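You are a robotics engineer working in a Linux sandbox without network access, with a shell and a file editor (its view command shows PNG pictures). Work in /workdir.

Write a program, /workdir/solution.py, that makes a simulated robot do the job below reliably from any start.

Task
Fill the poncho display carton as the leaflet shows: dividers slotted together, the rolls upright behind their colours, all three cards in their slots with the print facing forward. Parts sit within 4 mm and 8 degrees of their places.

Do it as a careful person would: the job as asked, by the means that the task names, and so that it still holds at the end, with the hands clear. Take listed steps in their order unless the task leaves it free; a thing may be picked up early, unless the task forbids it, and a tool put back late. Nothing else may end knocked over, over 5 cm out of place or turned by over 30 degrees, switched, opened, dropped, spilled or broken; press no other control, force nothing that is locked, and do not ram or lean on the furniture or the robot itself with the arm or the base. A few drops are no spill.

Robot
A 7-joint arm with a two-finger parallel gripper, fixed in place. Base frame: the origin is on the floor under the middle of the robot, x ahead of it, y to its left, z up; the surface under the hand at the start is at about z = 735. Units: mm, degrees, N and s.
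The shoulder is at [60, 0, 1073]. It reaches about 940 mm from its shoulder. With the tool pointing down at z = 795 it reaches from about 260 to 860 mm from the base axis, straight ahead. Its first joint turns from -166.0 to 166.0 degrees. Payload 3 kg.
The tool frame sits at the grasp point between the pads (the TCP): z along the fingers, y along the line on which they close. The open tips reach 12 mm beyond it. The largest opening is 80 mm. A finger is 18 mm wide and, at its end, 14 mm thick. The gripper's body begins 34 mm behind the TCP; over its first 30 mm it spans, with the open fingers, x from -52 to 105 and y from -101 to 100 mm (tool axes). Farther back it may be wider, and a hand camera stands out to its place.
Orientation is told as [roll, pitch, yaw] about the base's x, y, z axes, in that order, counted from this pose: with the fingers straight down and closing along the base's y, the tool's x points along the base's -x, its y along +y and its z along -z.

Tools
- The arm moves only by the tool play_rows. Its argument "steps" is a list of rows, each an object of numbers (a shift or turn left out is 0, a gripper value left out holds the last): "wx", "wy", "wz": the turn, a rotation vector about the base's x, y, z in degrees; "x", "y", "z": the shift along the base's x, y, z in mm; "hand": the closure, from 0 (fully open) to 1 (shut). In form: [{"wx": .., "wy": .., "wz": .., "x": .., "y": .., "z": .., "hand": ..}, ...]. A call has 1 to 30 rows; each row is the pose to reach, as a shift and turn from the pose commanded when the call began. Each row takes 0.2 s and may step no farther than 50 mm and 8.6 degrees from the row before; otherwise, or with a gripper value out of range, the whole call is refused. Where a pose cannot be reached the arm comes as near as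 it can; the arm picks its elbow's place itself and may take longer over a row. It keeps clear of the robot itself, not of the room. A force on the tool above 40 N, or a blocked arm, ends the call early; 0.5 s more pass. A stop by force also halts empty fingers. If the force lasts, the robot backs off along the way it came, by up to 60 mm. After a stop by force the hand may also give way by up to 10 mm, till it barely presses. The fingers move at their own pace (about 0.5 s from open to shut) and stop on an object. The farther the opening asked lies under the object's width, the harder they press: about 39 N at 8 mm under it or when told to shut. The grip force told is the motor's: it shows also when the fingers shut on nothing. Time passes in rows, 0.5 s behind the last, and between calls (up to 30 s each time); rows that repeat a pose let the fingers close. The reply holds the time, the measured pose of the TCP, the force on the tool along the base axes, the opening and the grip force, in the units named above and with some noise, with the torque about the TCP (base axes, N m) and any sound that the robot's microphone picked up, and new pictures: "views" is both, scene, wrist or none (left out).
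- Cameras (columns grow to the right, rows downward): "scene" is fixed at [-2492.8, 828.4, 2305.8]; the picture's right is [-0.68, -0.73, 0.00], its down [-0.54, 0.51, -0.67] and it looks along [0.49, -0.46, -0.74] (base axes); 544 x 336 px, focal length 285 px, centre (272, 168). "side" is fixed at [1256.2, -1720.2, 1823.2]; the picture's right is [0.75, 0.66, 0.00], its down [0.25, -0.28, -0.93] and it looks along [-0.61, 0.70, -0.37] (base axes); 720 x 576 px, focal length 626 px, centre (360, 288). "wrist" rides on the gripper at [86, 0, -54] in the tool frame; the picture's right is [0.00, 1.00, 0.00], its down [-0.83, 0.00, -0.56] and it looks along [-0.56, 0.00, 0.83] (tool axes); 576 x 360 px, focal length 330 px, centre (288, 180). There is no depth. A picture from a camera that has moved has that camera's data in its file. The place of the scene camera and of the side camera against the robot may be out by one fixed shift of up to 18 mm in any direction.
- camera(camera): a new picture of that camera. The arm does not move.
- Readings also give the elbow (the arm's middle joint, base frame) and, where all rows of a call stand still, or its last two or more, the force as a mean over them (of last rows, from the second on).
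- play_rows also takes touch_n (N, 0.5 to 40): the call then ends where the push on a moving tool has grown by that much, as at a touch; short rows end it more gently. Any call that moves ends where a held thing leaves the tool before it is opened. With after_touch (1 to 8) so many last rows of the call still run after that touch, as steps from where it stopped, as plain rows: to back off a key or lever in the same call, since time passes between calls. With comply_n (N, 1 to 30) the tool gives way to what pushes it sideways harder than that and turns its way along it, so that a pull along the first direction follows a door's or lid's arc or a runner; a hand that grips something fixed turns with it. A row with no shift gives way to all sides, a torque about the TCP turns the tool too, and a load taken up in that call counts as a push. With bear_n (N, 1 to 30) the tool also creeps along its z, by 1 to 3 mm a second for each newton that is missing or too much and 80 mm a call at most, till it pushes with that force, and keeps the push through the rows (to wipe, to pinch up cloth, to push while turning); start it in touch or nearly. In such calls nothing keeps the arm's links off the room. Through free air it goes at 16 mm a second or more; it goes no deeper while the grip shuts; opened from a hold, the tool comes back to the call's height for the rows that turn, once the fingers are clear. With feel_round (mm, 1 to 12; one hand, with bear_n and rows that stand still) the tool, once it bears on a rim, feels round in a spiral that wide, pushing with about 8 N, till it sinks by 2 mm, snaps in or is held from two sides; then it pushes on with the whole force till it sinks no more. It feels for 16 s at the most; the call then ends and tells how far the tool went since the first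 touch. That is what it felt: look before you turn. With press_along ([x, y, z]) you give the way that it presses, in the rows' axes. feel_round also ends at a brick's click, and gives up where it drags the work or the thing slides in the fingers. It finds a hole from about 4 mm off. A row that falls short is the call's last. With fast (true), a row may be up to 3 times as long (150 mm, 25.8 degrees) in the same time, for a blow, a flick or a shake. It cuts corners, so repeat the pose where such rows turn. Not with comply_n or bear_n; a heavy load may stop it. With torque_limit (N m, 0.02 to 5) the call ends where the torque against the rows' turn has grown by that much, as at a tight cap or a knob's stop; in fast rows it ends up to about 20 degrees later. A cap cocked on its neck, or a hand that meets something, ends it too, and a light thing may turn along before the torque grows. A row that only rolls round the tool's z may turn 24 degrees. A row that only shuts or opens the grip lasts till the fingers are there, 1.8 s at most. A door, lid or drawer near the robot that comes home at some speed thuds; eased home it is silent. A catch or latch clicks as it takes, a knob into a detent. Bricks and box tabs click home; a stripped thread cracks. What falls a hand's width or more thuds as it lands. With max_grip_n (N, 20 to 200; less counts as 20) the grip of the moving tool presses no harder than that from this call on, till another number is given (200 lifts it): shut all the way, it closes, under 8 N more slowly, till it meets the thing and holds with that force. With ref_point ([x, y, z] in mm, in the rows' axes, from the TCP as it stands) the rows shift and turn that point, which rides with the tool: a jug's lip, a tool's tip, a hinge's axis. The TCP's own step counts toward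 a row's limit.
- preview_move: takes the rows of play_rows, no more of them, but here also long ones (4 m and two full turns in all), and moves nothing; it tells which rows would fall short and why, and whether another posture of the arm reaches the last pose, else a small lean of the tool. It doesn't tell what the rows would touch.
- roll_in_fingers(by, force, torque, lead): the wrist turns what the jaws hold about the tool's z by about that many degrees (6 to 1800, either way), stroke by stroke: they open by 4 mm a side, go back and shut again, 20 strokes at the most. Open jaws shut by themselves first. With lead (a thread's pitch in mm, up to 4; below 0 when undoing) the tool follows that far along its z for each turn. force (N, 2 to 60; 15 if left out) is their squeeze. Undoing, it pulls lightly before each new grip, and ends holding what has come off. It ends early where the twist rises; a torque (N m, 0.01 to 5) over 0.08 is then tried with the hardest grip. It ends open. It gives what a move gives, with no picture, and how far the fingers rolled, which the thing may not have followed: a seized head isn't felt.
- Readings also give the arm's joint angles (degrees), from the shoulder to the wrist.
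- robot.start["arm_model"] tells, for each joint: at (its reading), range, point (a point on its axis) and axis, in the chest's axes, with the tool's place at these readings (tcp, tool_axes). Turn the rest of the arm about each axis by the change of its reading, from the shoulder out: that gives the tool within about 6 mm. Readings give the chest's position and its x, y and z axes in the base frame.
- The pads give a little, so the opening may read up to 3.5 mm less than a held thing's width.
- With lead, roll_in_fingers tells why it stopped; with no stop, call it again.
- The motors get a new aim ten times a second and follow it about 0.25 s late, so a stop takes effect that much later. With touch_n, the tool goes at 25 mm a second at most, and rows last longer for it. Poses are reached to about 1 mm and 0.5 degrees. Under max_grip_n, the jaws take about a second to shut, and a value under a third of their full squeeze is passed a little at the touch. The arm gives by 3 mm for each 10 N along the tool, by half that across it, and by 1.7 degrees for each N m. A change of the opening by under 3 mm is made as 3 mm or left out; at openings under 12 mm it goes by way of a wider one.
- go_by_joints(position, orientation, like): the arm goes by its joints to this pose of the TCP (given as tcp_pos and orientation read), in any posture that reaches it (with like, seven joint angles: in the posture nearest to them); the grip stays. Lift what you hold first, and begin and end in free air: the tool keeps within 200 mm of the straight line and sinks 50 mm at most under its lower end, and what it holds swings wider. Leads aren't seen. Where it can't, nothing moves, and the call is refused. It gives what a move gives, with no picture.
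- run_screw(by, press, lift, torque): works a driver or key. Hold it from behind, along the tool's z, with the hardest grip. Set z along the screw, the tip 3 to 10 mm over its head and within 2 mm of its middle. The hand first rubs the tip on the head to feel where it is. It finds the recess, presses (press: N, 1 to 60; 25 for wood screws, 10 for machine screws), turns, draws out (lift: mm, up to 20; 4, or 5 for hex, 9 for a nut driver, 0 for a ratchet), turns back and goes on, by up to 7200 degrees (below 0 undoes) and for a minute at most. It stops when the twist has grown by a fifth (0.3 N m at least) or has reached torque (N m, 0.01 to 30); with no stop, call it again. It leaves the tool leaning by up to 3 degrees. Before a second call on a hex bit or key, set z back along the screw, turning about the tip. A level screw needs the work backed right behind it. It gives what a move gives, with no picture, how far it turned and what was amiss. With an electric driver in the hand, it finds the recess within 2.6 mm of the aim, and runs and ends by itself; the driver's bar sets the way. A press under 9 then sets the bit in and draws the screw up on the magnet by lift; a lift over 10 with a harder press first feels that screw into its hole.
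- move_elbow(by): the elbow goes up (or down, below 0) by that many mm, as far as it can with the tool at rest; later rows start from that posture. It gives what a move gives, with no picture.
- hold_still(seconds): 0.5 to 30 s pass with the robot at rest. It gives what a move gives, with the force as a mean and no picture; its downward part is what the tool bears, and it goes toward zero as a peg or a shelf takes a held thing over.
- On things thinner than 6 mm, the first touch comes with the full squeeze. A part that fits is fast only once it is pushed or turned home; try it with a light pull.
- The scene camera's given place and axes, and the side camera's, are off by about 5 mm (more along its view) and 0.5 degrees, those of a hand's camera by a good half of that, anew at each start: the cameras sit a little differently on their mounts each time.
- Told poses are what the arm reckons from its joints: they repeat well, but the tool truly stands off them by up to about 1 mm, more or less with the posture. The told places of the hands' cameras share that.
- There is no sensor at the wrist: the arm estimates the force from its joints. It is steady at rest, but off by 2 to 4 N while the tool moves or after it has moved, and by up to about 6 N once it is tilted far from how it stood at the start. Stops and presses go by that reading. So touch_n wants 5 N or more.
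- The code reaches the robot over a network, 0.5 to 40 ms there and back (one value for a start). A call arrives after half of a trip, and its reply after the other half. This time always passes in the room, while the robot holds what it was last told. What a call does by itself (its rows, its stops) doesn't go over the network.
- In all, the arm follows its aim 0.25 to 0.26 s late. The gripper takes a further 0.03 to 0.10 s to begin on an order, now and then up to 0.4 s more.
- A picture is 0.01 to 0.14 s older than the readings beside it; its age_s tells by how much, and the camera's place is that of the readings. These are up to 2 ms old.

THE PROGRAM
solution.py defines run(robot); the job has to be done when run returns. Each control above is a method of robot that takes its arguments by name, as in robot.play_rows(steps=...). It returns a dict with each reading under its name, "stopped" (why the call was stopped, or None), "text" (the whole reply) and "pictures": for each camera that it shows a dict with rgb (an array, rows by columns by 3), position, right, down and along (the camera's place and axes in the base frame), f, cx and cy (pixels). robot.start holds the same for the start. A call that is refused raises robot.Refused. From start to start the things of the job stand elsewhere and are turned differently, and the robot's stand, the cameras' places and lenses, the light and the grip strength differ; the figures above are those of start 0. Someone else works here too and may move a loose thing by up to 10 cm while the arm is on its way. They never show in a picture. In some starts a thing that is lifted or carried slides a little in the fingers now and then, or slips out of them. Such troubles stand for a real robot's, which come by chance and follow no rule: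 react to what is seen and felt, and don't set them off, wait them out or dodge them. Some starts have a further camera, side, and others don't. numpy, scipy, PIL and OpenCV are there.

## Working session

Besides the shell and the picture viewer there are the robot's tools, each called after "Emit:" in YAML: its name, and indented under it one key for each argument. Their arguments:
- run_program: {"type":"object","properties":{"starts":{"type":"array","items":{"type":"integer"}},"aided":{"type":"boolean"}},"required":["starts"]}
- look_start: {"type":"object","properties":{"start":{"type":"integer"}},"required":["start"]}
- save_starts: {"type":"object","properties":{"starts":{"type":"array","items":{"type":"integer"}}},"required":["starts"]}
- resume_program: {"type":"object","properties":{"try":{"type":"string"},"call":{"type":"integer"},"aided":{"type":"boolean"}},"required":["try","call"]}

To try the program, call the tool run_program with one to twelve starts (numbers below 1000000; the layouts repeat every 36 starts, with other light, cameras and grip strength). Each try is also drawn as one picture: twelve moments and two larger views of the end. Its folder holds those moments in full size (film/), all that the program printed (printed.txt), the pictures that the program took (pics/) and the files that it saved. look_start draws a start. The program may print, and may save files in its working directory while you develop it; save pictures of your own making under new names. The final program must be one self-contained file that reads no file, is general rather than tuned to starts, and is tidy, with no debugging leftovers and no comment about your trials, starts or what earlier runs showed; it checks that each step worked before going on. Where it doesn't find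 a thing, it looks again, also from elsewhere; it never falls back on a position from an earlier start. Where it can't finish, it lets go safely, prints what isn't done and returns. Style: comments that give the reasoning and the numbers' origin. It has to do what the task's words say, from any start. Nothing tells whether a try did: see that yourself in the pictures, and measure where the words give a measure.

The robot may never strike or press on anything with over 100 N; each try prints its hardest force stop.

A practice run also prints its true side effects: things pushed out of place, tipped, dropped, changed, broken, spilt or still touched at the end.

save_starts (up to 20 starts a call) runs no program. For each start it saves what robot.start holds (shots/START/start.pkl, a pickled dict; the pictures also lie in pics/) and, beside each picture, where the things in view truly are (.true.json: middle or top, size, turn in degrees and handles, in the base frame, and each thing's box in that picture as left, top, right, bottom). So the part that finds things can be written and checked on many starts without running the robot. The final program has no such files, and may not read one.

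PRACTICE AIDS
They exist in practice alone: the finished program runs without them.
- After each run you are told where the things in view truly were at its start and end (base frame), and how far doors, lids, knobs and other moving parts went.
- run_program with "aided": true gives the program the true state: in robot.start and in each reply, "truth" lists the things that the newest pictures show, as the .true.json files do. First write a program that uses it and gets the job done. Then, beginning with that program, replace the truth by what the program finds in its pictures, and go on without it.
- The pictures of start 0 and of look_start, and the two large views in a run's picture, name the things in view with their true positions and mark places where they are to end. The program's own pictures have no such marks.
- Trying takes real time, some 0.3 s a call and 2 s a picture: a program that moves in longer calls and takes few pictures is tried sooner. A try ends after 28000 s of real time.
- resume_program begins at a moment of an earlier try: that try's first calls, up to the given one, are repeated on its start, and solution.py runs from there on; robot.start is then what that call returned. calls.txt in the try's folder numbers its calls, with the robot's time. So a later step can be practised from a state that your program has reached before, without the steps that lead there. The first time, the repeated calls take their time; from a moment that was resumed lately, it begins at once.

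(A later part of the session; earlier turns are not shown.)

```bash
cd /workdir; cat src/c_job.py | head -420
```

```text
# ---------------------------------------------------------------- the job

def patch(half, low, high, middles=(0,), pitch=3.0):
    """A grid of points in a sheet's plane: from low to high, and `half` to each side of the middles."""
    return np.array([(0, middle + y, z) for middle in middles for y in np.linspace(-half, half, int(2 * half / pitch) + 1)
                     for z in np.linspace(low, high, int((high - low) / pitch) + 1)])


Sheet = namedtuple('Sheet', 'name length height tab depths stand rail seat holes ink')
LONG, SHORT = (221, 120, patch(1.5, 32, 52, (-53, 0, 53), 1.5)), (154, 140, patch(1.5, 4, 24, (-26.5, 26.5), 1.5))
DIVIDERS = [Sheet(name, length, 56, length, (20, 14), pose(-155 + 43.1 * k, 275), rail, pose(u, v, 4, rz=turn), holes, ())
            for k, (name, (length, rail, holes), u, v, turn) in enumerate((
                ('back long divider', LONG, 26.5, 0, 0), ('front long divider', LONG, -26.5, 0, 0),
                ('left short divider', SHORT, 0, 53, -90), ('middle short divider', SHORT, 0, 0, -90),
                ('right short divider', SHORT, 0, -53, -90)))]
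CARDS = [Sheet('header card', 220, 122, 160, (24, 18, 12), pose(116, 275), 120, pose(84, 0, 33),
               patch(10, 5, 25, (-95, 95)), patch(25, 85, 105)),
         Sheet('ONE SIZE card', 52, 66, 52, (8,), pose(69, 220), 40, pose(-84, -55, 33), (), patch(9, 42, 57)),
         Sheet('NEW card', 52, 66, 52, (8,), pose(69, 330), 40, pose(-84, 55, 33), (), patch(18, 42, 57))]
Cell = namedtuple('Cell', 'name colour place')
CELLS = [Cell(f'{row} {colour} roll', colour, (u, v, 4.0))
         for colour, v in zip(HUES, (79.5, 26.5, -26.5, -79.5))
         for row, u in (('back', 53.0), ('middle', 0.0), ('front', -53.0))]
ROLL_GRIP = 78.0
ROLL_OUTLINE = np.array([(radius * np.cos(angle), radius * np.sin(angle), z)
                         for radius, z in (*((23, z) for z in (0, 15, 30, 45, 60, 74, 87)), (15, 96), (5, 100))
                         for angle in np.radians(np.arange(0, 360, 15))])
RIM_OUTLINE = np.array([(u, side * 115, RIM) for side in (-1, 1) for u in range(-90, 91, 10)]
                       + [(side * 90, v, RIM) for side in (-1, 1) for v in range(-110, 111, 10)])
LEAFLET = np.array([(167 + 0.58 * z, v, z) for v in range(-210, 211, 15) for z in range(0, 200, 15)])
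TRAVEL = 230.0
RAIL = 12.0
LANE = 180.0
FRONT_RAIL, BOARD_FRONT, BOARD_SIDE, TABLE_FRONT = -163.0, -185.0, 421.0, -225.0


def edge_of(sheet, height):
    return np.linspace((0, -sheet.length / 2, height), (0, sheet.length / 2, height), 23)


def face_of(sheet):
    face = patch(sheet.length / 2, 0, sheet.height, pitch=4)
    return face[(np.abs(face[:, 1]) <= sheet.tab / 2) | (face[:, 2] >= 30)]


def sides_of(sheet):
    """A frame in the middle of each edge, with z pointing outward, and the edge's length."""
    shoulder = 30 * (sheet.tab < sheet.length)
    return [(pose(z=sheet.height), sheet.length), (pose(rx=180), sheet.tab),
            *((pose(0, way * sheet.length / 2, (sheet.height + shoulder) / 2, rx=-90 * way), sheet.height - shoulder)
              for way in (-1, 1))]


def sunk(sheet, foot, points):
    """How far the points reach up through a lying sheet's underside."""
    x, y, z = apply(inverse(foot), points).T
    inside = (np.abs(y) < sheet.length / 2 - 3) & (np.abs(z - sheet.height / 2) < sheet.height / 2 - 3)
    return (x * np.sign(foot[2, 0]))[inside].max(initial=-10.0) + THICKNESS / 2


def ways_to_stand(sheet):
    """The ways in which a sheet can go into its stand, with the regrips that each leaves to do."""
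    for quarters, turn in product((0, 1, -1, 2), (0, 180)):
        foot = (pose(z=(sheet.length if quarters % 2 else sheet.height) / 2, rx=90 * quarters, rz=turn)
                @ pose(z=-sheet.height / 2))
        yield max(abs(quarters), turn > 0 and 'card' in sheet.name), foot


def scoop(foot, grip, face, wedge, opening):
    """The tool poses and openings that lead to a grip on a sheet whose underside is hard to get at.

    The hand comes in steeper than the sheet by the wedge angle. The lower finger passes under the near
    edge and swings it up about the far one, while the jaws close, until the sheet lies along the fingers.
    """
    seen = apply(inverse(grip), face)
    near, far = seen[np.abs(seen[:, 0]) < 11, 2].min(), seen[:, 2].max()
    up = np.sign((foot @ grip)[2, 1])
    stages = []
    for part in np.linspace(0, 1, 9 if wedge else 2):
        width = opening + part * (12 - opening)
        aside = up * (width / 2 - 6) * (wedge > 0)
        stages.append((foot @ grip @ pose(z=far, rx=up * wedge * part) @ pose(z=near - far, rx=up * wedge * (1 - part))
                       @ pose(0, aside, -near), width))
    return stages


def pushing_hands():
    """Poses of the shut hand that push along x with a fingertip's lowest edge at the origin; each with its ease."""
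    for aside, ahead, yaw in product((0, -10, 10, -20, 20, -35, 35), (0, 15, 30), (0, 90, 180, 270)):
        front, flank = (14, 9) if yaw % 180 else (9, 14)
        yield (1 - (abs(aside) + ahead) / 200,
               pose(rx=aside, ry=ahead) @ pose(-front, np.sign(aside) * flank, 12, rz=yaw) @ DOWN)


class Job:
    def __init__(self, robot):
        self.arm = Arm(robot)
        self.carton = None
        self.mat = None
        self.rolls = []
        self.fallen = []
        self.tints = {}
        self.rng = np.random.default_rng(0)
        self.mishaps = 0
        self.held = None
        self.done = []
        self.travel = TRAVEL

    # ------------------------------------------------------------ getting about

    def at_travel_height(self, tool):
        return within_reach(raised(tool, max(0.0, self.carton[2, 3] + self.travel - tool[2, 3])))

    def move(self, *path, **options):
        if not self.arm.move(*path, **options):
            raise Trouble(f'the arm was {self.arm.stopped}')

    def go(self, tool):
        """Up, across and down to a pose in free air."""
        arm = self.arm
        if arm.aim[2, 3] < self.carton[2, 3] + self.travel - 15:
            self.move(self.at_travel_height(arm.aim))
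        high = self.at_travel_height(tool)
        if not arm.swing(high):
            raise Trouble(f'the arm was {arm.stopped}')
        if tool[2, 3] < high[2, 3] - 1:
            self.move(tool, touch_n=15)

    def look_at(self, frame, point, yaw, distance, pitch=0.0):
        self.go(looking_at(apply(frame, point), heading(frame) + yaw, distance, pitch))
        return self.arm.look()

    def roll_outlines(self, but=None):
        places = ([roll.place for roll in self.rolls if roll is not but]
                  + [apply(self.carton, cell.place) for cell in CELLS if cell.name in self.done])
        return ([place + ROLL_OUTLINE for place in places]
                + [apply(foot, ROLL_OUTLINE) for foot in self.fallen if foot is not but])

    def obstacles(self, but=None):
        return np.vstack([apply(self.mat, LEAFLET), apply(self.carton, RIM_OUTLINE), *self.roll_outlines(but)])

    def panels(self, but=None):
        """The carton's walls, the stands' rails and the sheets, each as foot frame, length and height."""
        panels = ([(self.carton @ pose(u), 230, RIM) for u in (-90, -79, 79, 90)]
                  + [(self.carton @ pose(0, v, rz=90), 180, RIM) for v in (-113, 113)]
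                  + [(self.mat @ pose(BOARD_FRONT, z=-TABLE_TO_MAT), 2 * BOARD_SIDE, TABLE_TO_MAT),
                     (self.mat @ pose(TABLE_FRONT, z=-TABLE_TO_MAT - 30), 1000, 30)])
        for sheet in DIVIDERS + CARDS:
            panels += [(self.mat @ sheet.stand @ pose(u), sheet.rail, RAIL) for u in (-8, 8)]
            if sheet is not but:
                foot = self.carton @ sheet.seat if sheet.name in self.done else self.mat @ sheet.stand
                panels.append((foot, sheet.length, sheet.height))
        return panels

    def clutter(self, but=None):
        """Points on all that a hand may meet when it comes in low."""
        return np.vstack([self.obstacles(but), *(apply(foot, patch(length / 2, height % 11, height, pitch=11))
                                                 for foot, length, height in self.panels(but))])

    def room(self, tool, opening, clutter):
        """How far the hand stays from the clutter, the board and the table; 0 out of reach."""
        u, v, z = apply(inverse(self.mat), hand_corners(tool, opening)).T
        off_board = np.max([z, BOARD_FRONT - u, np.abs(v) - BOARD_SIDE], 0)
        off_ground = np.minimum(off_board, np.maximum(z + TABLE_TO_MAT, TABLE_FRONT - u)).min()
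        return min(off_ground, room_for(tool, opening, clutter)) if off_ground > 0 and reachable(tool) else 0.0

    def free_spot(self, footprint, grip, opening, but=None):
        """A frame on the mat, near the robot, with room for a held thing and for the hand."""
        clutter = self.clutter(but)
        on_plan = cKDTree(clutter[:, :2])
        places = [(u, v, turn) for u in range(-145, 110, 25) for v in range(-375, 200, 25) for turn in range(-180, 180, 30)]
        for u, v, turn in sorted(places, key=lambda p: np.linalg.norm(apply(self.mat, (*p[:2], 0))) + abs(p[2])):
            spot, on_mat = self.mat @ pose(u, v, rz=turn), apply(pose(u, v, rz=turn), footprint)
            if (-175 < on_mat[:, 0].min() and on_mat[:, 0].max() < 130 and on_mat[:, 1].min() > -400
                    and on_plan.query(apply(spot, footprint)[:, :2])[0].min() > 24
                    and self.room(spot @ grip, opening, clutter) > 6 and reachable(raised(spot @ grip, 45))):
                return spot
        raise Trouble('there is no room on the mat')

    def let_go(self, opening):
        self.arm.set_jaws(opening)
        self.move(within_reach(raised(self.arm.aim, 40)), step=12)
        self.travel = TRAVEL

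    # ------------------------------------------------------------ the carton and the mat

    def find_carton(self):
        arm, rim_z = self.arm, 735.0 + TABLE_TO_MAT + RIM
        azimuth = np.degrees(np.arctan2(arm.tool[1, 3], arm.tool[0, 3]))
        for turn in (0, 30, -30, 60, -60, None):
            view = arm.look()
            carton, agree = fit_edges(view, spot_carton(view, rim_z)[1], RIM_EDGES, (5.0, 2.0), True)
            log('spot', agree)
            if agree >= 16:
                self.carton = carton
                return
            if turn is not None:
                arm.swing(looking_at(apply(pose(rz=azimuth + turn), [610, 0, rim_z]), azimuth + turn, 460, 10))
        raise Trouble('the carton was not found')

    def calibrate(self):
        for _ in range(3):
            self.find_carton()
            views, cartons = [], []
            for point, yaw, distance, pitch in (((0, 0), -60, 280, 0), ((0, 90), 0, 300, 0), ((0, -90), 0, 300, 0),
                                                ((-110, 0), 90, 300, 0), ((50, 0), 90, 300, 0), ((0, 0), 90, 270, 30),
                                                ((0, 0), 180, 280, 0), ((0, 0), 180, 260, 20)):
                view = self.look_at(self.carton, (*point, RIM), yaw, distance, pitch)
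                carton, agree = fit_edges(view, self.carton, RIM_EDGES, (8.0, 3.0, 1.5), True)
                if agree >= 12:
                    views.append(view)
                    cartons.append(carton)
            if len(views) >= 6:
                mount, carton, error = fit_mount(views, cartons)
                log('cal', len(views), error, mount[:3, 3], carton[:3, 3], heading(carton))
                if error < 0.4:
                    self.arm.mount, self.carton = mount, carton
                    return
        raise Trouble('the views of the carton do not agree')

    def follow_carton(self, view, guess):
        carton, agree = fit_edges(view, guess, RIM_EDGES, (4.0, 1.5))
        log('track', agree, (inverse(self.carton) @ carton)[:2, 3], heading(inverse(self.carton) @ carton))
        if agree >= 8:
            self.carton = carton
        return agree >= 8

    def check_carton(self, yaw):
        for _ in range(2):
            for distance, pitch in ((300, 0), (400, 25)):
                if self.follow_carton(self.look_at(self.carton, (0, 0, RIM), yaw, distance, pitch), self.carton):
                    return
            for side in (0, 60, -60):
                view = self.look_at(self.carton, (0, side, RIM), yaw, 450, 25)
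                if self.follow_carton(view, spot_carton(view, self.carton[2, 3] + RIM)[1]):
                    log('CARTON MOVED')
                    break
        raise Trouble('the carton was not found')

    def find_mat(self, guess):
        """Measure the mat by its front and left edges; gives the picture, which shows the stands."""
        waiting = [sheet for sheet in DIVIDERS + CARDS if sheet.name not in self.done]
        grid = shift_grid(120, 120, 2.0)

        def match(view, mat):
            shift, clarity = peak(grid, sum(outline_score(view, mat @ sheet.stand, sheet, grid, 2.0, False)
                                            for sheet in waiting))
            return clarity, mat @ pose(*shift)

        self.arm.set_jaws(80)
        for pitch in (0, 10, 20):
            view = self.look_at(guess, (-50, 275, 56), 0, 335, pitch / 2)
            mat, agree = fit_edges(view, guess, MAT_EDGES, (12.0, 2.0))
            log('rack', (inverse(guess) @ mat)[:3, 3], agree)
            if agree >= 10:
                self.mat = mat
                return view
            view = self.look_at(guess, (-40, 275, 56), 0, 450, pitch)
            guess = max((match(view, guess @ pose(rz=turn)) for turn in range(-20, 21, 2)), key=first)[1]
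        raise Trouble('the stands were not found')

    def learn_tints(self, view):
        for sheet in DIVIDERS + CARDS:
            face = patch(0.4 * sheet.length, 0.6 * sheet.height, 0.9 * sheet.height)
            self.tints[sheet.name] = np.nanmedian(tint_of(view.colours(apply(self.mat @ sheet.stand, face))), 0)

    # ------------------------------------------------------------ dividers and cards

    def see_sheet(self, sheet, foot, reach):
        """Where along the frame's y the sheet stands upright; None if it does not."""
        self.arm.set_jaws(80)
        for distance, pitch in ((260, 0), (300, 12)):
            view = self.look_at(foot, (0, 0, sheet.height), 0, distance, pitch)
            grid = shift_grid(3 + sheet.height / 15, reach, 0.4)
            shift, clarity = peak(grid, outline_score(view, foot, sheet, grid, 1.0))
            log('sheet', sheet.name.replace(' ', '_'), shift, clarity)
            if clarity > 0.28:
                return foot @ pose(0, shift[1])
        return None

    def plan_grip(self, sheet, foot):
        """The grip nearest to the middle and to upright that reaches both the stand and the slot."""
        seat, obstacles = self.carton @ sheet.seat, self.obstacles()
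        leans = (-3.5,) if sheet is DIVIDERS[-1] else (0.0, -2.5)
        options = [(tilt + shift / 3 - lean - depth / 2 + (side < 0), tilt, shift, lean, depth, side)
                   for tilt in range(0, 48, 3) for shift in range(0, sheet.length // 2 - 12, 6)
                   for lean in leans for depth in sheet.depths for side in (90, -90)]
        for _, tilt, shift, lean, depth, side in sorted(options):
            grip = pose(0, -shift, sheet.height - depth, rx=tilt) @ pose(rz=side) @ DOWN
            leaning = foot @ pose(ry=lean)
            tools = leaning @ grip, raised(seat @ grip, 24)
            if (all(reachable(raised(tool, up)) for tool in tools for up in (0, 25))
                    and all(room_for(tool, 3, obstacles) > 2 for tool in tools)
                    and room_for(grip, 20, edge_of(sheet, sheet.height)) > 3):
                log('grip', sheet.name, tilt, side, lean, shift, depth)
                return grip, leaning, side
        raise Trouble(f'the {sheet.name} is out of reach')

    def take_sheet(self, sheet, foot):
        arm = self.arm
        grip, foot, side = self.plan_grip(sheet, foot)
        tool = foot @ grip
        arm.set_jaws(18 + sheet.height / 5 if 'card' in sheet.name else 22)
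        aside = pose(*(foot[:3, 0] * (-15 if sheet is DIVIDERS[-1] else 0)))
        above = tool @ pose(z=-46)
        self.go(within_reach(aside @ tool @ pose(z=-70)))
        self.move(aside @ above, above, tool, touch_n=8)
        if not arm.grasp(THICKNESS, 40):
            raise Trouble(f'the fingers missed the {sheet.name}')
        arm.look()  # dev
        shift, turn = difference(grip, inverse(foot) @ arm.tool)
        grip = pose(0, *(grip[1:3, 3] + shift[1:]), rx=turn[0]) @ pose(*-grip[:3, 3]) @ grip
        self.travel = TRAVEL + sheet.height / 3
        self.held = sheet, grip
        self.move(foot @ pose(z=16) @ inverse(foot) @ tool, step=6)
        self.move(within_reach(aside @ foot @ pose(z=40) @ inverse(foot) @ tool), step=15)
        return grip, side

    def level_on_mat(self, sheet, grip):
        """Stand the held sheet on the mat, which squares it up in the fingers and shows how far it has slid."""
        standing = self.free_spot(edge_of(sheet, 0), grip, 3, sheet) @ grip
        self.go(raised(standing, 45))
        self.arm.move(raised(standing, -12), step=3, touch_n=12)
        slid = (self.arm.tool - standing)[2, 3]
        log('levelled', slid)
        self.held = sheet, raised(grip, slid)
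        return self.held[1]

    def enter_slot(self, sheet, grip, across):
        """One attempt to lower the sheet into its slot; gives how far the hand stopped over its seat."""
        arm, seat = self.arm, self.carton @ sheet.seat
        slot_depth, corner = RIM - sheet.seat[2, 3], pose(0, -sheet.tab / 2)
        tip, inward = np.degrees(min(14 / sheet.tab, 0.12)), min(3.0, sheet.tab / 50)

        def at(height, along, tip=0.0):
            return (seat @ pose(across, along, slot_depth) @ corner @ pose(rx=tip) @ inverse(corner)
                    @ pose(z=height) @ grip)

        seated, obstacles = at(-slot_depth, -0.7), self.obstacles()
        lowest = next((up for up in range(-6, 24) if room_for(raised(seated, up), 14, obstacles) > 2), 24)
        deepest = lowest - slot_depth
        self.go(at(60, inward, tip))
        self.move(at(35, inward, tip))
        arm.look()  # dev
        entered = arm.move(at(-4, inward, tip), at(-4, -1.5, tip), at(max(-16, deepest), -1.0, tip),
                           at(max(-22, deepest), -0.7), step=3, touch_n=8)
        if entered and deepest < -22:
            arm.move(raised(seated, lowest), step=4, touch_n=9)
        short = (arm.tool - seated)[2, 3]
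        log('seated', sheet.name.replace(' ', '_'), across, lowest, entered, short, apply(inverse(seat) @ arm.tool @ inverse(grip), (0, 0, 0)))
        arm.look()  # dev
        if entered and short < max(lowest + 3, 12):
            return short
        log('MISSED')
        self.move(raised(arm.aim, slot_depth + 30 - short), step=8)
        return None

    def insert_sheet(self, sheet, grip, side):
        for across in (0.0, 0.0, -0.6, 0.6, 0.0, -1.2, 1.2, -1.8, 1.8):
            self.check_carton(wrap(side + heading(sheet.seat), 45))
            short = self.enter_slot(sheet, grip, across)
            if short is not None:
                return short
            grip = self.level_on_mat(sheet, grip)
        raise Trouble(f'the {sheet.name} does not go into its slot')

    def press_home(self, sheet):
        """Press on the sheet's top with the fingertips; gives how high it stands over its seat."""
        arm, top = self.arm, self.carton @ sheet.seat @ pose(z=sheet.height + 12)
        touching = top @ (pose(7, rz=90) if 'short' in sheet.name else pose()) @ DOWN
        arm.set_jaws(0, 20)
        self.go(within_reach(raised(touching, 32)))
        arm.move(raised(touching, 32), raised(touching, -6), step=3, touch_n=7)
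        high = (arm.tool - touching)[2, 3]
        log('pressed', high)
        self.move(within_reach(raised(touching, 35)))
        return high

    def fit_sheet(self, sheet, foot):
        for _ in range(3):
            high = self.insert_sheet(sheet, *self.take_sheet(sheet, foot))
            self.let_go(14)
            if abs(high) > 1.5:
                high = self.press_home(sheet)
            if abs(high) < 3.0:
                return
            log('NOT HOME')
            foot = raised(self.carton @ sheet.seat, high)
        raise Trouble(f'the {sheet.name} does not go home')

    # ------------------------------------------------------------ rolls

    def survey_rolls(self):
        """Find the rolls that stand on the mat. Two pictures must agree, or a cap at another height could mislead."""
        self.arm.set_jaws(80)
        missing = sum(cell.name not in self.done for cell in CELLS)
        views, sightings = [], []
        for point, yaw, distance, pitch in (((-30, -270), 0, 350, 12), ((-30, -240), 90, 430, 25),
                                            ((-30, -60), 0, 430, 20), ((-30, 0), 90, 430, 25)):
            views.append(self.look_at(self.mat, (*point, ROLL_HEIGHT), yaw, distance, pitch))
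            sightings += find_rolls(views[-1], self.mat @ pose(-20, -130), 260, 380)
            self.rolls = []
            for roll in sightings:
                u, v, _ = apply(inverse(self.carton), roll.place)
                known = any(np.linalg.norm(roll.place - other.place) < 30 for other in self.rolls)
                if not known and (abs(u) > 90 or abs(v) > 115) and sum(roll_shows(view, roll) for view in views) > 1:
                    self.rolls.append(roll)
                    self.tints.setdefault(roll.colour, roll.tint)
            log('rolls', len(self.rolls), 'filled', 12 - missing) if len(views) > 1 else 0
            if len(self.rolls) >= missing:
                return

    def filled_cells(self):
        """The cells in which an upright roll of the right colour is seen."""
        self.arm.set_jaws(80)
        rolls = []
        for yaw, distance, pitch in ((90, 330, 25), (0, 380, 25)):
            view = self.look_at(self.carton, (0, 0, RIM), yaw, distance, pitch)
```

```bash
cd /workdir; sed -n 420,502p src/c_job.py; cat src/b_find.py src/b2_fallen.py
```

```text
            view = self.look_at(self.carton, (0, 0, RIM), yaw, distance, pitch)
            self.follow_carton(view, self.carton)
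            rolls += find_rolls(view, self.carton @ pose(z=4), 70, 95)
            seen = [cell.name for cell in CELLS
                    if any(roll.colour == cell.colour and np.linalg.norm(roll.place - apply(self.carton, cell.place)) < 10
                           for roll in rolls)]
            log('cells', len(seen))
            if len(seen) == len(CELLS):
                break
        return seen

    def roll_grip(self, roll):
        """The most upright grip for a roll that is within reach and leaves the hand room."""
        obstacles = self.obstacles(but=roll)
        for lean in sorted(range(-36, 37, 4), key=abs):
            options = []
            for yaw in range(-135, 225, 15):
                tool = (pose(*roll.place, rz=heading(self.mat) + yaw)
                        @ pose(z=ROLL_GRIP + min(abs(lean) / 3, 5), ry=lean) @ DOWN)
                if reachable(tool) and reachable(raised(tool, 30)):
                    room = room_for(tool, 60, obstacles)
                    if room > 2:
                        options.append((min(room, 8) - abs(yaw - 45) / 90, yaw, tool))
            if options:
                return max(options)[2], lean
        return None, None

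    def take_roll(self, colour):
        """Pick up a roll of that colour. Gives the tool's pose against the roll's foot."""
        arm = self.arm
        options = [(roll, *self.roll_grip(roll)) for roll in self.rolls if roll.colour == colour]
        options = [option for option in options if option[1] is not None]
        if not options:
            raise Trouble(f'no {colour} roll stands within reach')
        roll, tool, lean = min(options, key=lambda option: (abs(option[2]), np.linalg.norm(option[0].place)))
        arm.set_jaws(60)
        self.go(within_reach(tool @ pose(z=-85)))
        view = arm.look()
        near = [seen.place for seen in find_rolls(view, pose(*roll.place), 8, 8) if seen.colour == colour]
        place = near[0] if near else roll.place
        if np.linalg.norm(place - roll.place) > 4 or not (near or roll_shows(view, roll)):
            raise Trouble(f'the {colour} roll has been moved')
        log('roll', colour, lean, place - roll.place)
        tool = pose(*(place - roll.place)) @ tool
        self.move(tool @ pose(z=-42))
        self.move(tool, touch_n=8)
        if not arm.grasp(2 * ROLL_RADIUS, 25):
            raise Trouble(f'the fingers missed the {colour} roll')
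        self.rolls = [other for other in self.rolls if other is not roll]
        self.held = None, inverse(pose(*place, rz=heading(self.mat))) @ tool
        self.move(raised(tool, 30), step=15)
        return self.held[1], lean

    def set_roll_down(self, grip):
        standing = self.free_spot(ROLL_OUTLINE[:24], grip, 60) @ grip
        self.go(raised(standing, 30))
        self.arm.move(raised(standing, -12), step=4, touch_n=9)
        log('set down', (self.arm.tool - standing)[2, 3])
        self.let_go(60)

    def fit_roll(self, cell):
        arm = self.arm
        for _ in range(3):
            grip, lean = self.take_roll(cell.colour)
            if not lean:
                break
            self.set_roll_down(grip)
            self.survey_rolls()
        else:
            raise Trouble(f'the {cell.name} cannot be taken from above')
        for _ in range(3):
            self.check_carton(45)
            seated = self.carton @ pose(*cell.place, rz=45) @ pose(z=ROLL_GRIP) @ DOWN
            self.move(raised(seated, 125), raised(seated, 78))
            arm.look()  # dev
            touched = not arm.move(raised(seated, -5), touch_n=9, step=6)
            short = (arm.tool - seated)[2, 3]
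            log('placed', cell.colour, touched, short)
            if short < 20:
                return self.let_go(54)
            log('MISSED')
        raise Trouble(f'the {cell.name} does not go into its cell')



# ---------------------------------------------------------------- rolls

ROLL_RADIUS, ROLL_HEIGHT, CAP_HEIGHT = 23.0, 100.0, 97.8
HUES = {'yellow': (47, 17), 'red': (357, 20), 'blue': (220, 30), 'green': (125, 45)}
Roll = namedtuple('Roll', 'colour place tint')


def colour_name(rgb):
    hue = cv2.cvtColor(np.float32([[rgb]]), cv2.COLOR_RGB2HSV)[0, 0, 0]
    return next((name for name, (middle, spread) in HUES.items() if abs(wrap(hue - middle)) < spread), None)


def tint_of(rgb):
    """A colour without its brightness."""
    level = rgb.mean(-1, keepdims=True)
    return (rgb - level) / (level + 3)


def find_rolls(view, ground, half_x, half_y):
    """The rolls that stand upright on the ground frame's x-y plane, told by their black caps."""
    frame = ground @ pose(z=CAP_HEIGHT)
    colours, x, y = view.plan(frame, half_x + 14, half_y + 14, 1.0)
    chroma = np.nan_to_num(np.ptp(colours, axis=2))
    angles = np.radians(np.arange(0, 360, 30))
    circle = np.c_[np.cos(angles), np.sin(angles)]
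    ring = np.sort([shifted(chroma, *(10.0 * way)) for way in circle], axis=0)[2]
    score = cv2.blur((ring - cv2.blur(chroma, (5, 5))) / (ring + 30), (3, 3))
    rolls = []
    while score.max() > 0.3:
        row, column = np.unravel_index(score.argmax(), score.shape)
        cv2.circle(score, (int(column), int(row)), 15, 0, -1)
        middle = np.array([x[row], y[column], 0.0])
        spokes = np.c_[circle, np.zeros(len(circle))]
        round_cap = np.nan_to_num(view.colours(apply(frame, middle + 10.0 * spokes)))
        names = [colour_name(rgb) for rgb in round_cap]
        colour = max(HUES, key=names.count)
        if names.count(colour) < 10:
            continue
        radii = np.arange(1.5, 10.5, 0.1)
        for _ in range(2):
            level = np.nan_to_num(view.colours(apply(frame, middle + spokes[:, None] * radii[:, None])).max(2))
            half = (level[:, :5].mean(1) + level[:, -5:].mean(1)) / 2
            edge = radii[0] + 0.1 * (level < half[:, None]).sum(1)
            middle = middle + 2 * (edge[:, None] * spokes).mean(0)
        dark = level[:, 0].mean() < 0.7 * np.median(level[:, -1])
        if dark and 4.2 < edge.mean() < 7.5 and edge.std() < 1.0:
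            rolls.append(Roll(colour, apply(ground, middle), np.median(tint_of(round_cap), 0)))
    return rolls


def roll_shows(view, roll):
    """Whether the cap and the colour round it lie where they should; this also works at a flat angle."""
    sideways = 11.0 * unit(np.cross(roll.place - view.camera[:3, 3], (0, 0, 1)))
    cap, *beside = np.nan_to_num(view.colours(roll.place + [0, 0, CAP_HEIGHT] + np.outer((0, -1, 1), sideways)))
    return all(colour_name(rgb) == roll.colour and np.ptp(cap) < 0.5 * np.ptp(rgb) for rgb in beside)


# ---------------------------------------------------------------- dividers and cards

THICKNESS = 3.0


def outline_score(view, foot, sheet, shifts, gap, leaning=True):
    """How clearly the ends and the top edge of an upright sheet show, for each shift (x, y, 0) of it.

    The sheet stands along the frame's y with its foot's middle at the origin, and is seen from -x.
    Colours are compared `gap` mm to either side of each edge. With `leaning`, the shift along x
    is that of the top alone.
    """
    def contrast(points, across):
        share = np.ones_like(points)
        if leaning:
            share[:, 0] = points[:, 2] / sheet.height
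        spots = shifts[..., None, :] * share + points
        inner, outer = (np.log(view.colours(apply(foot, spots + way * gap * np.array(across))) + 10)
                        for way in (-1, 1))
        return np.nan_to_num(np.abs(inner - outer).max(-1)).clip(0, 0.6).mean(-1)

    heights = (6.0, 26.0) if sheet.tab < sheet.length else (sheet.height - 22, sheet.height - 3)
    score = 1.0
    for side in (-1, 1):
        end, corner = side * sheet.tab / 2, side * sheet.length / 2
        score = score * contrast(np.linspace(*((-THICKNESS / 2, end, z) for z in heights), 8), (0, side, 0))
        score = score * contrast(np.linspace(*((THICKNESS / 2, part * corner, sheet.height)
                                               for part in (0.4, 0.9)), 8), (1, 0, 0))
    return score ** 0.25


def shift_grid(half_x, half_y, pitch):
    x, y = (np.arange(-half, half + pitch / 2, pitch) for half in (half_x, half_y))
    return np.stack([*np.meshgrid(x, y, indexing='ij'), np.zeros((len(x), len(y)))], -1)


def peak(grid, score):
    """The middle of the highest hill of a score over a grid, and its height."""
    top = np.unravel_index(score.argmax(), score.shape)
    weight = np.maximum(score - 0.8 * score[top], 0) * (np.linalg.norm(grid - grid[top], axis=-1) < 3.0) + 1e-12
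    return (grid * weight[..., None]).sum((0, 1)) / weight.sum(), score[top]


# ---------------------------------------------------------------- things that have fallen
# A guess is a frame in the thing's middle, with y along its length; for a sheet, x is its normal.

def look_up(view, image, middles, axes, points):
    """The image's values at points given along each guess's axes; NaN outside the picture."""
    turn = view.camera[:3, :3].astype(np.float32)
    seen = np.float32(points) @ (np.float32(axes) @ turn) + np.float32(middles - view.camera[:3, 3])[:, None] @ turn
    pixels = seen[..., :2] * (view.focal / np.maximum(seen[..., 2:], 1)) + view.centre
    return cv2.remap(image, np.float32(pixels), None, cv2.INTER_LINEAR,
                     borderMode=cv2.BORDER_CONSTANT, borderValue=(np.nan,) * 4)


def scatter(rng, places, length, width):
    """Guesses in the mat frame at places on its plan: flat, steep, sloping or on end, on whatever may bear them."""
    count = len(places)
    lean = rng.choice((0, 0, 45, 90, 90, 135), count) + rng.normal(0, 14, count)
    slope = rng.normal(0, rng.choice((4, 20), count)) + 90 * (rng.random(count) < 0.06)
    turn = rng.choice((0, 180), count) + rng.normal(0, rng.choice((5, 90), count))
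    guesses = pose(*places.T, rx=slope, rz=turn) @ pose(ry=lean)
    guesses[:, 2, 3] = np.abs(guesses[:, 2, 1:3]) @ (length, width) / 2 + rng.choice((0, 0, 0, 10, 10, 10, 62, 62, 100), count)
    return guesses


def vary(rng, guesses, amounts):
    """The guesses, moved at random: most along their length and about it, which shows least."""
    steps = rng.normal(size=(len(guesses), 6)) * (0.6, 1.2, 0.6, 0.5, 1.5, 0.5)
    return guesses @ pose(*(steps.T * amounts))


def climb(rng, score, guesses, gaps):
    """Breed the best guesses, judged ever more finely; gives the winner and its score."""
    def rate(guesses, gap):
        return np.concatenate([score(guesses[index:index + 5000], gap) for index in range(0, len(guesses), 5000)])

    for stage, gap in enumerate(gaps):
        guesses = guesses[np.argsort(-rate(guesses, gap))]
        niches = np.round(guesses[:, :3, 1:] * (2, 2, 1 / 15)).astype(int)
        guesses = guesses[np.sort(np.unique(niches, axis=0, return_index=True)[1])[:max(20, 2500 >> stage)]]
        for _ in range(5 + 2 * stage):
            trials = vary(rng, np.repeat(guesses, 16, 0), np.tile(np.linspace(0, gap, 16), len(guesses)))
            scores = rate(trials, gap).reshape(-1, 16)
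            guesses = trials[16 * np.arange(len(guesses)) + scores.argmax(1)]
    return guesses[scores.max(1).argmax()], scores.max()


def likeness(view, tint):
    """How well each pixel's tint agrees, from 0 to 1."""
    off = np.linalg.norm(tint_of(view.rgb) - tint, axis=2) / max(np.linalg.norm(tint), 0.3)
    return np.float32(2.4 - 4 * off).clip(0, 1)


def sheet_score(views, sheet, tints, panels):
    images = []
    for view in views:
        unexplained = np.ones(view.rgb.shape[:2], np.uint8)
        cv2.polylines(unexplained, np.int32(np.round(view.project(panels))), True, 0)
        images.append(np.dstack([np.log(view.rgb[..., (RED, BLUE)] + 10), cv2.distanceTransform(unexplained, cv2.DIST_L2, 3).clip(0, 50),
                                 np.max([likeness(view, tint) for tint in tints], 0)]))
    half = np.array([sheet.length, sheet.height]) / 2
    face = np.array([(x * sheet.tab / 2, y * half[1], 0) for x in (-0.8, -0.4, 0, 0.4, 0.8) for y in (-0.6, 0, 0.6)])

    def score(guesses, gap):
        middles, axes = guesses[:, :3, 3], guesses[:, :3, [1, 2, 0]].transpose(0, 2, 1)
        count = 4 if gap > 6 else 8
        spread = (np.arange(count) + 0.5) / count * 2 - 1
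        total = 1.0
        for out, way in ((1, -1), (1, 1), (0, -1), (0, 1)):
            along, outward, length = axes[:, 1 - out], way * axes[:, out], half[1 - out]
            centres = middles + half[out] * outward
            if sheet.tab < sheet.length and (out, way) == (1, -1):
                length = sheet.tab / 2
            elif sheet.tab < sheet.length and out == 0:
                centres, length = centres + 15 * along, length - 15
            points = [(length * part, step, 0) for step in (-gap, gap) for part in spread]
            found, weights = 0.0, 0.7
            for view, image in zip(views, images):
                across = np.cross(along, view.camera[:3, 3] - centres)
                across /= np.linalg.norm(across, axis=1, keepdims=True)
                opening, thick = (across * outward).sum(1), THICKNESS * np.abs((across * axes[:, 2]).sum(1))
                across *= np.sign(opening)[:, None]
                inner, outer = np.split(look_up(view, image, centres + across * thick[:, None] / 2,
                                                np.stack([along, across, outward], 1), points), 2, 1)
                fresh = ((inner[..., 2] + outer[..., 2] - 2 * gap - 2) / 3).clip(0.35, 1)
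                edge = fresh * inner[..., 3] * (np.abs(inner - outer)[..., :2].mean(-1) / 0.2).clip(0, 1)
                weight = ((np.abs(opening) * half[out] + thick) / (3 * gap + 4)).clip(0, 1)
                found = found + weight * np.nan_to_num(edge).mean(1)
                weights = weights + weight * np.isfinite(edge).mean(1)
            total = total * (0.1 + found / weights)
        alike = np.stack([look_up(view, image, middles, axes, face)[..., 3] for view, image in zip(views, images)])
        alike = np.nansum(alike, (0, 2)) / (np.isfinite(alike).sum((0, 2)) + 1)
        return total ** 0.25 * np.minimum(alike / 0.7, 1) ** 2
    return score


def right_way_round(views, sheet, middle):
    """Of the four ways in which a sheet fits its outline, the foot frame whose holes and print are seen best."""
    def evidence(foot, view):
        sight = unit(apply(inverse(foot), view.camera[:3, 3]) - (0, 0, sheet.height / 2))[0]
        plain = np.median(np.log(view.colours(apply(foot, patch(sheet.tab / 2 - 4, 6, sheet.height - 4))) + 10), 0)

        def oddness(points):
            return np.abs(np.log(view.colours(apply(foot, points)) + 10) - plain).mean(1).clip(0, 0.5).mean()

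        holes = oddness(sheet.holes) if len(sheet.holes) else 0.0
        ink = oddness(sheet.ink) - 0.06 if len(sheet.ink) and sight < 0 else 0.0
        return np.nan_to_num(sight ** 2 * (holes + ink))

    feet = [middle @ pose(rx=over, rz=turn) @ pose(z=-sheet.height / 2) for over in (0, 180) for turn in (0, 180)]
    log('WAYS', np.array([sum(evidence(foot, view) for view in views) for foot in feet]))
    return max(feet, key=lambda foot: sum(evidence(foot, view) for view in views))


def roll_patches(gap):
    """Patches of points (along, across, toward the camera) on a roll and round it, each with the share of colour due."""
    def skin(heights, inset=gap):
        return [(z - 50, (ROLL_RADIUS - inset) * np.sin(angle), (ROLL_RADIUS - inset) * np.cos(angle))
                for z in heights for angle in np.radians((-80, -40, 0, 40, 80))]

    round_it = [(z - 50, side * (ROLL_RADIUS + gap), 0) for z in (10, 68, 80) for side in (-1, 1)]
    ends = [(-50 - gap, 0, 23 + gap), (-50 - gap, 0, -23 - gap), (50 + gap, 0, 0)]
    return skin((1 + gap, 18 - gap)), skin((59 + gap, 87 - gap)), skin((19 + gap, 57 - gap), 0), round_it + ends


def roll_score(views, tint, known):
    masks = []
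    for view in views:
        mask = likeness(view, tint)
        for outline in known:
            cv2.fillConvexPoly(mask, cv2.convexHull(np.int32(np.round(view.project(outline)))), np.nan)
        masks.append(mask)

    def score(guesses, gap):
        patches = roll_patches(gap)
        member = np.repeat(np.eye(4), [len(patch) for patch in patches], 0)
        middles, along = guesses[:, :3, 3], guesses[:, :3, 1]
        right, seen = 0.0, 4.0
        for view, mask in zip(views, masks):
            across = np.cross(view.camera[:3, 3] - middles, along)
            across /= np.linalg.norm(across, axis=1, keepdims=True)
            found = look_up(view, mask, middles, np.stack([along, across, np.cross(along, across)], 1), np.vstack(patches))
            right = right + np.nan_to_num(np.abs(found - member[:, 2:].sum(1))) @ member
            seen = seen + np.isfinite(found) @ member
        return (right / seen).prod(1)
    return score
```

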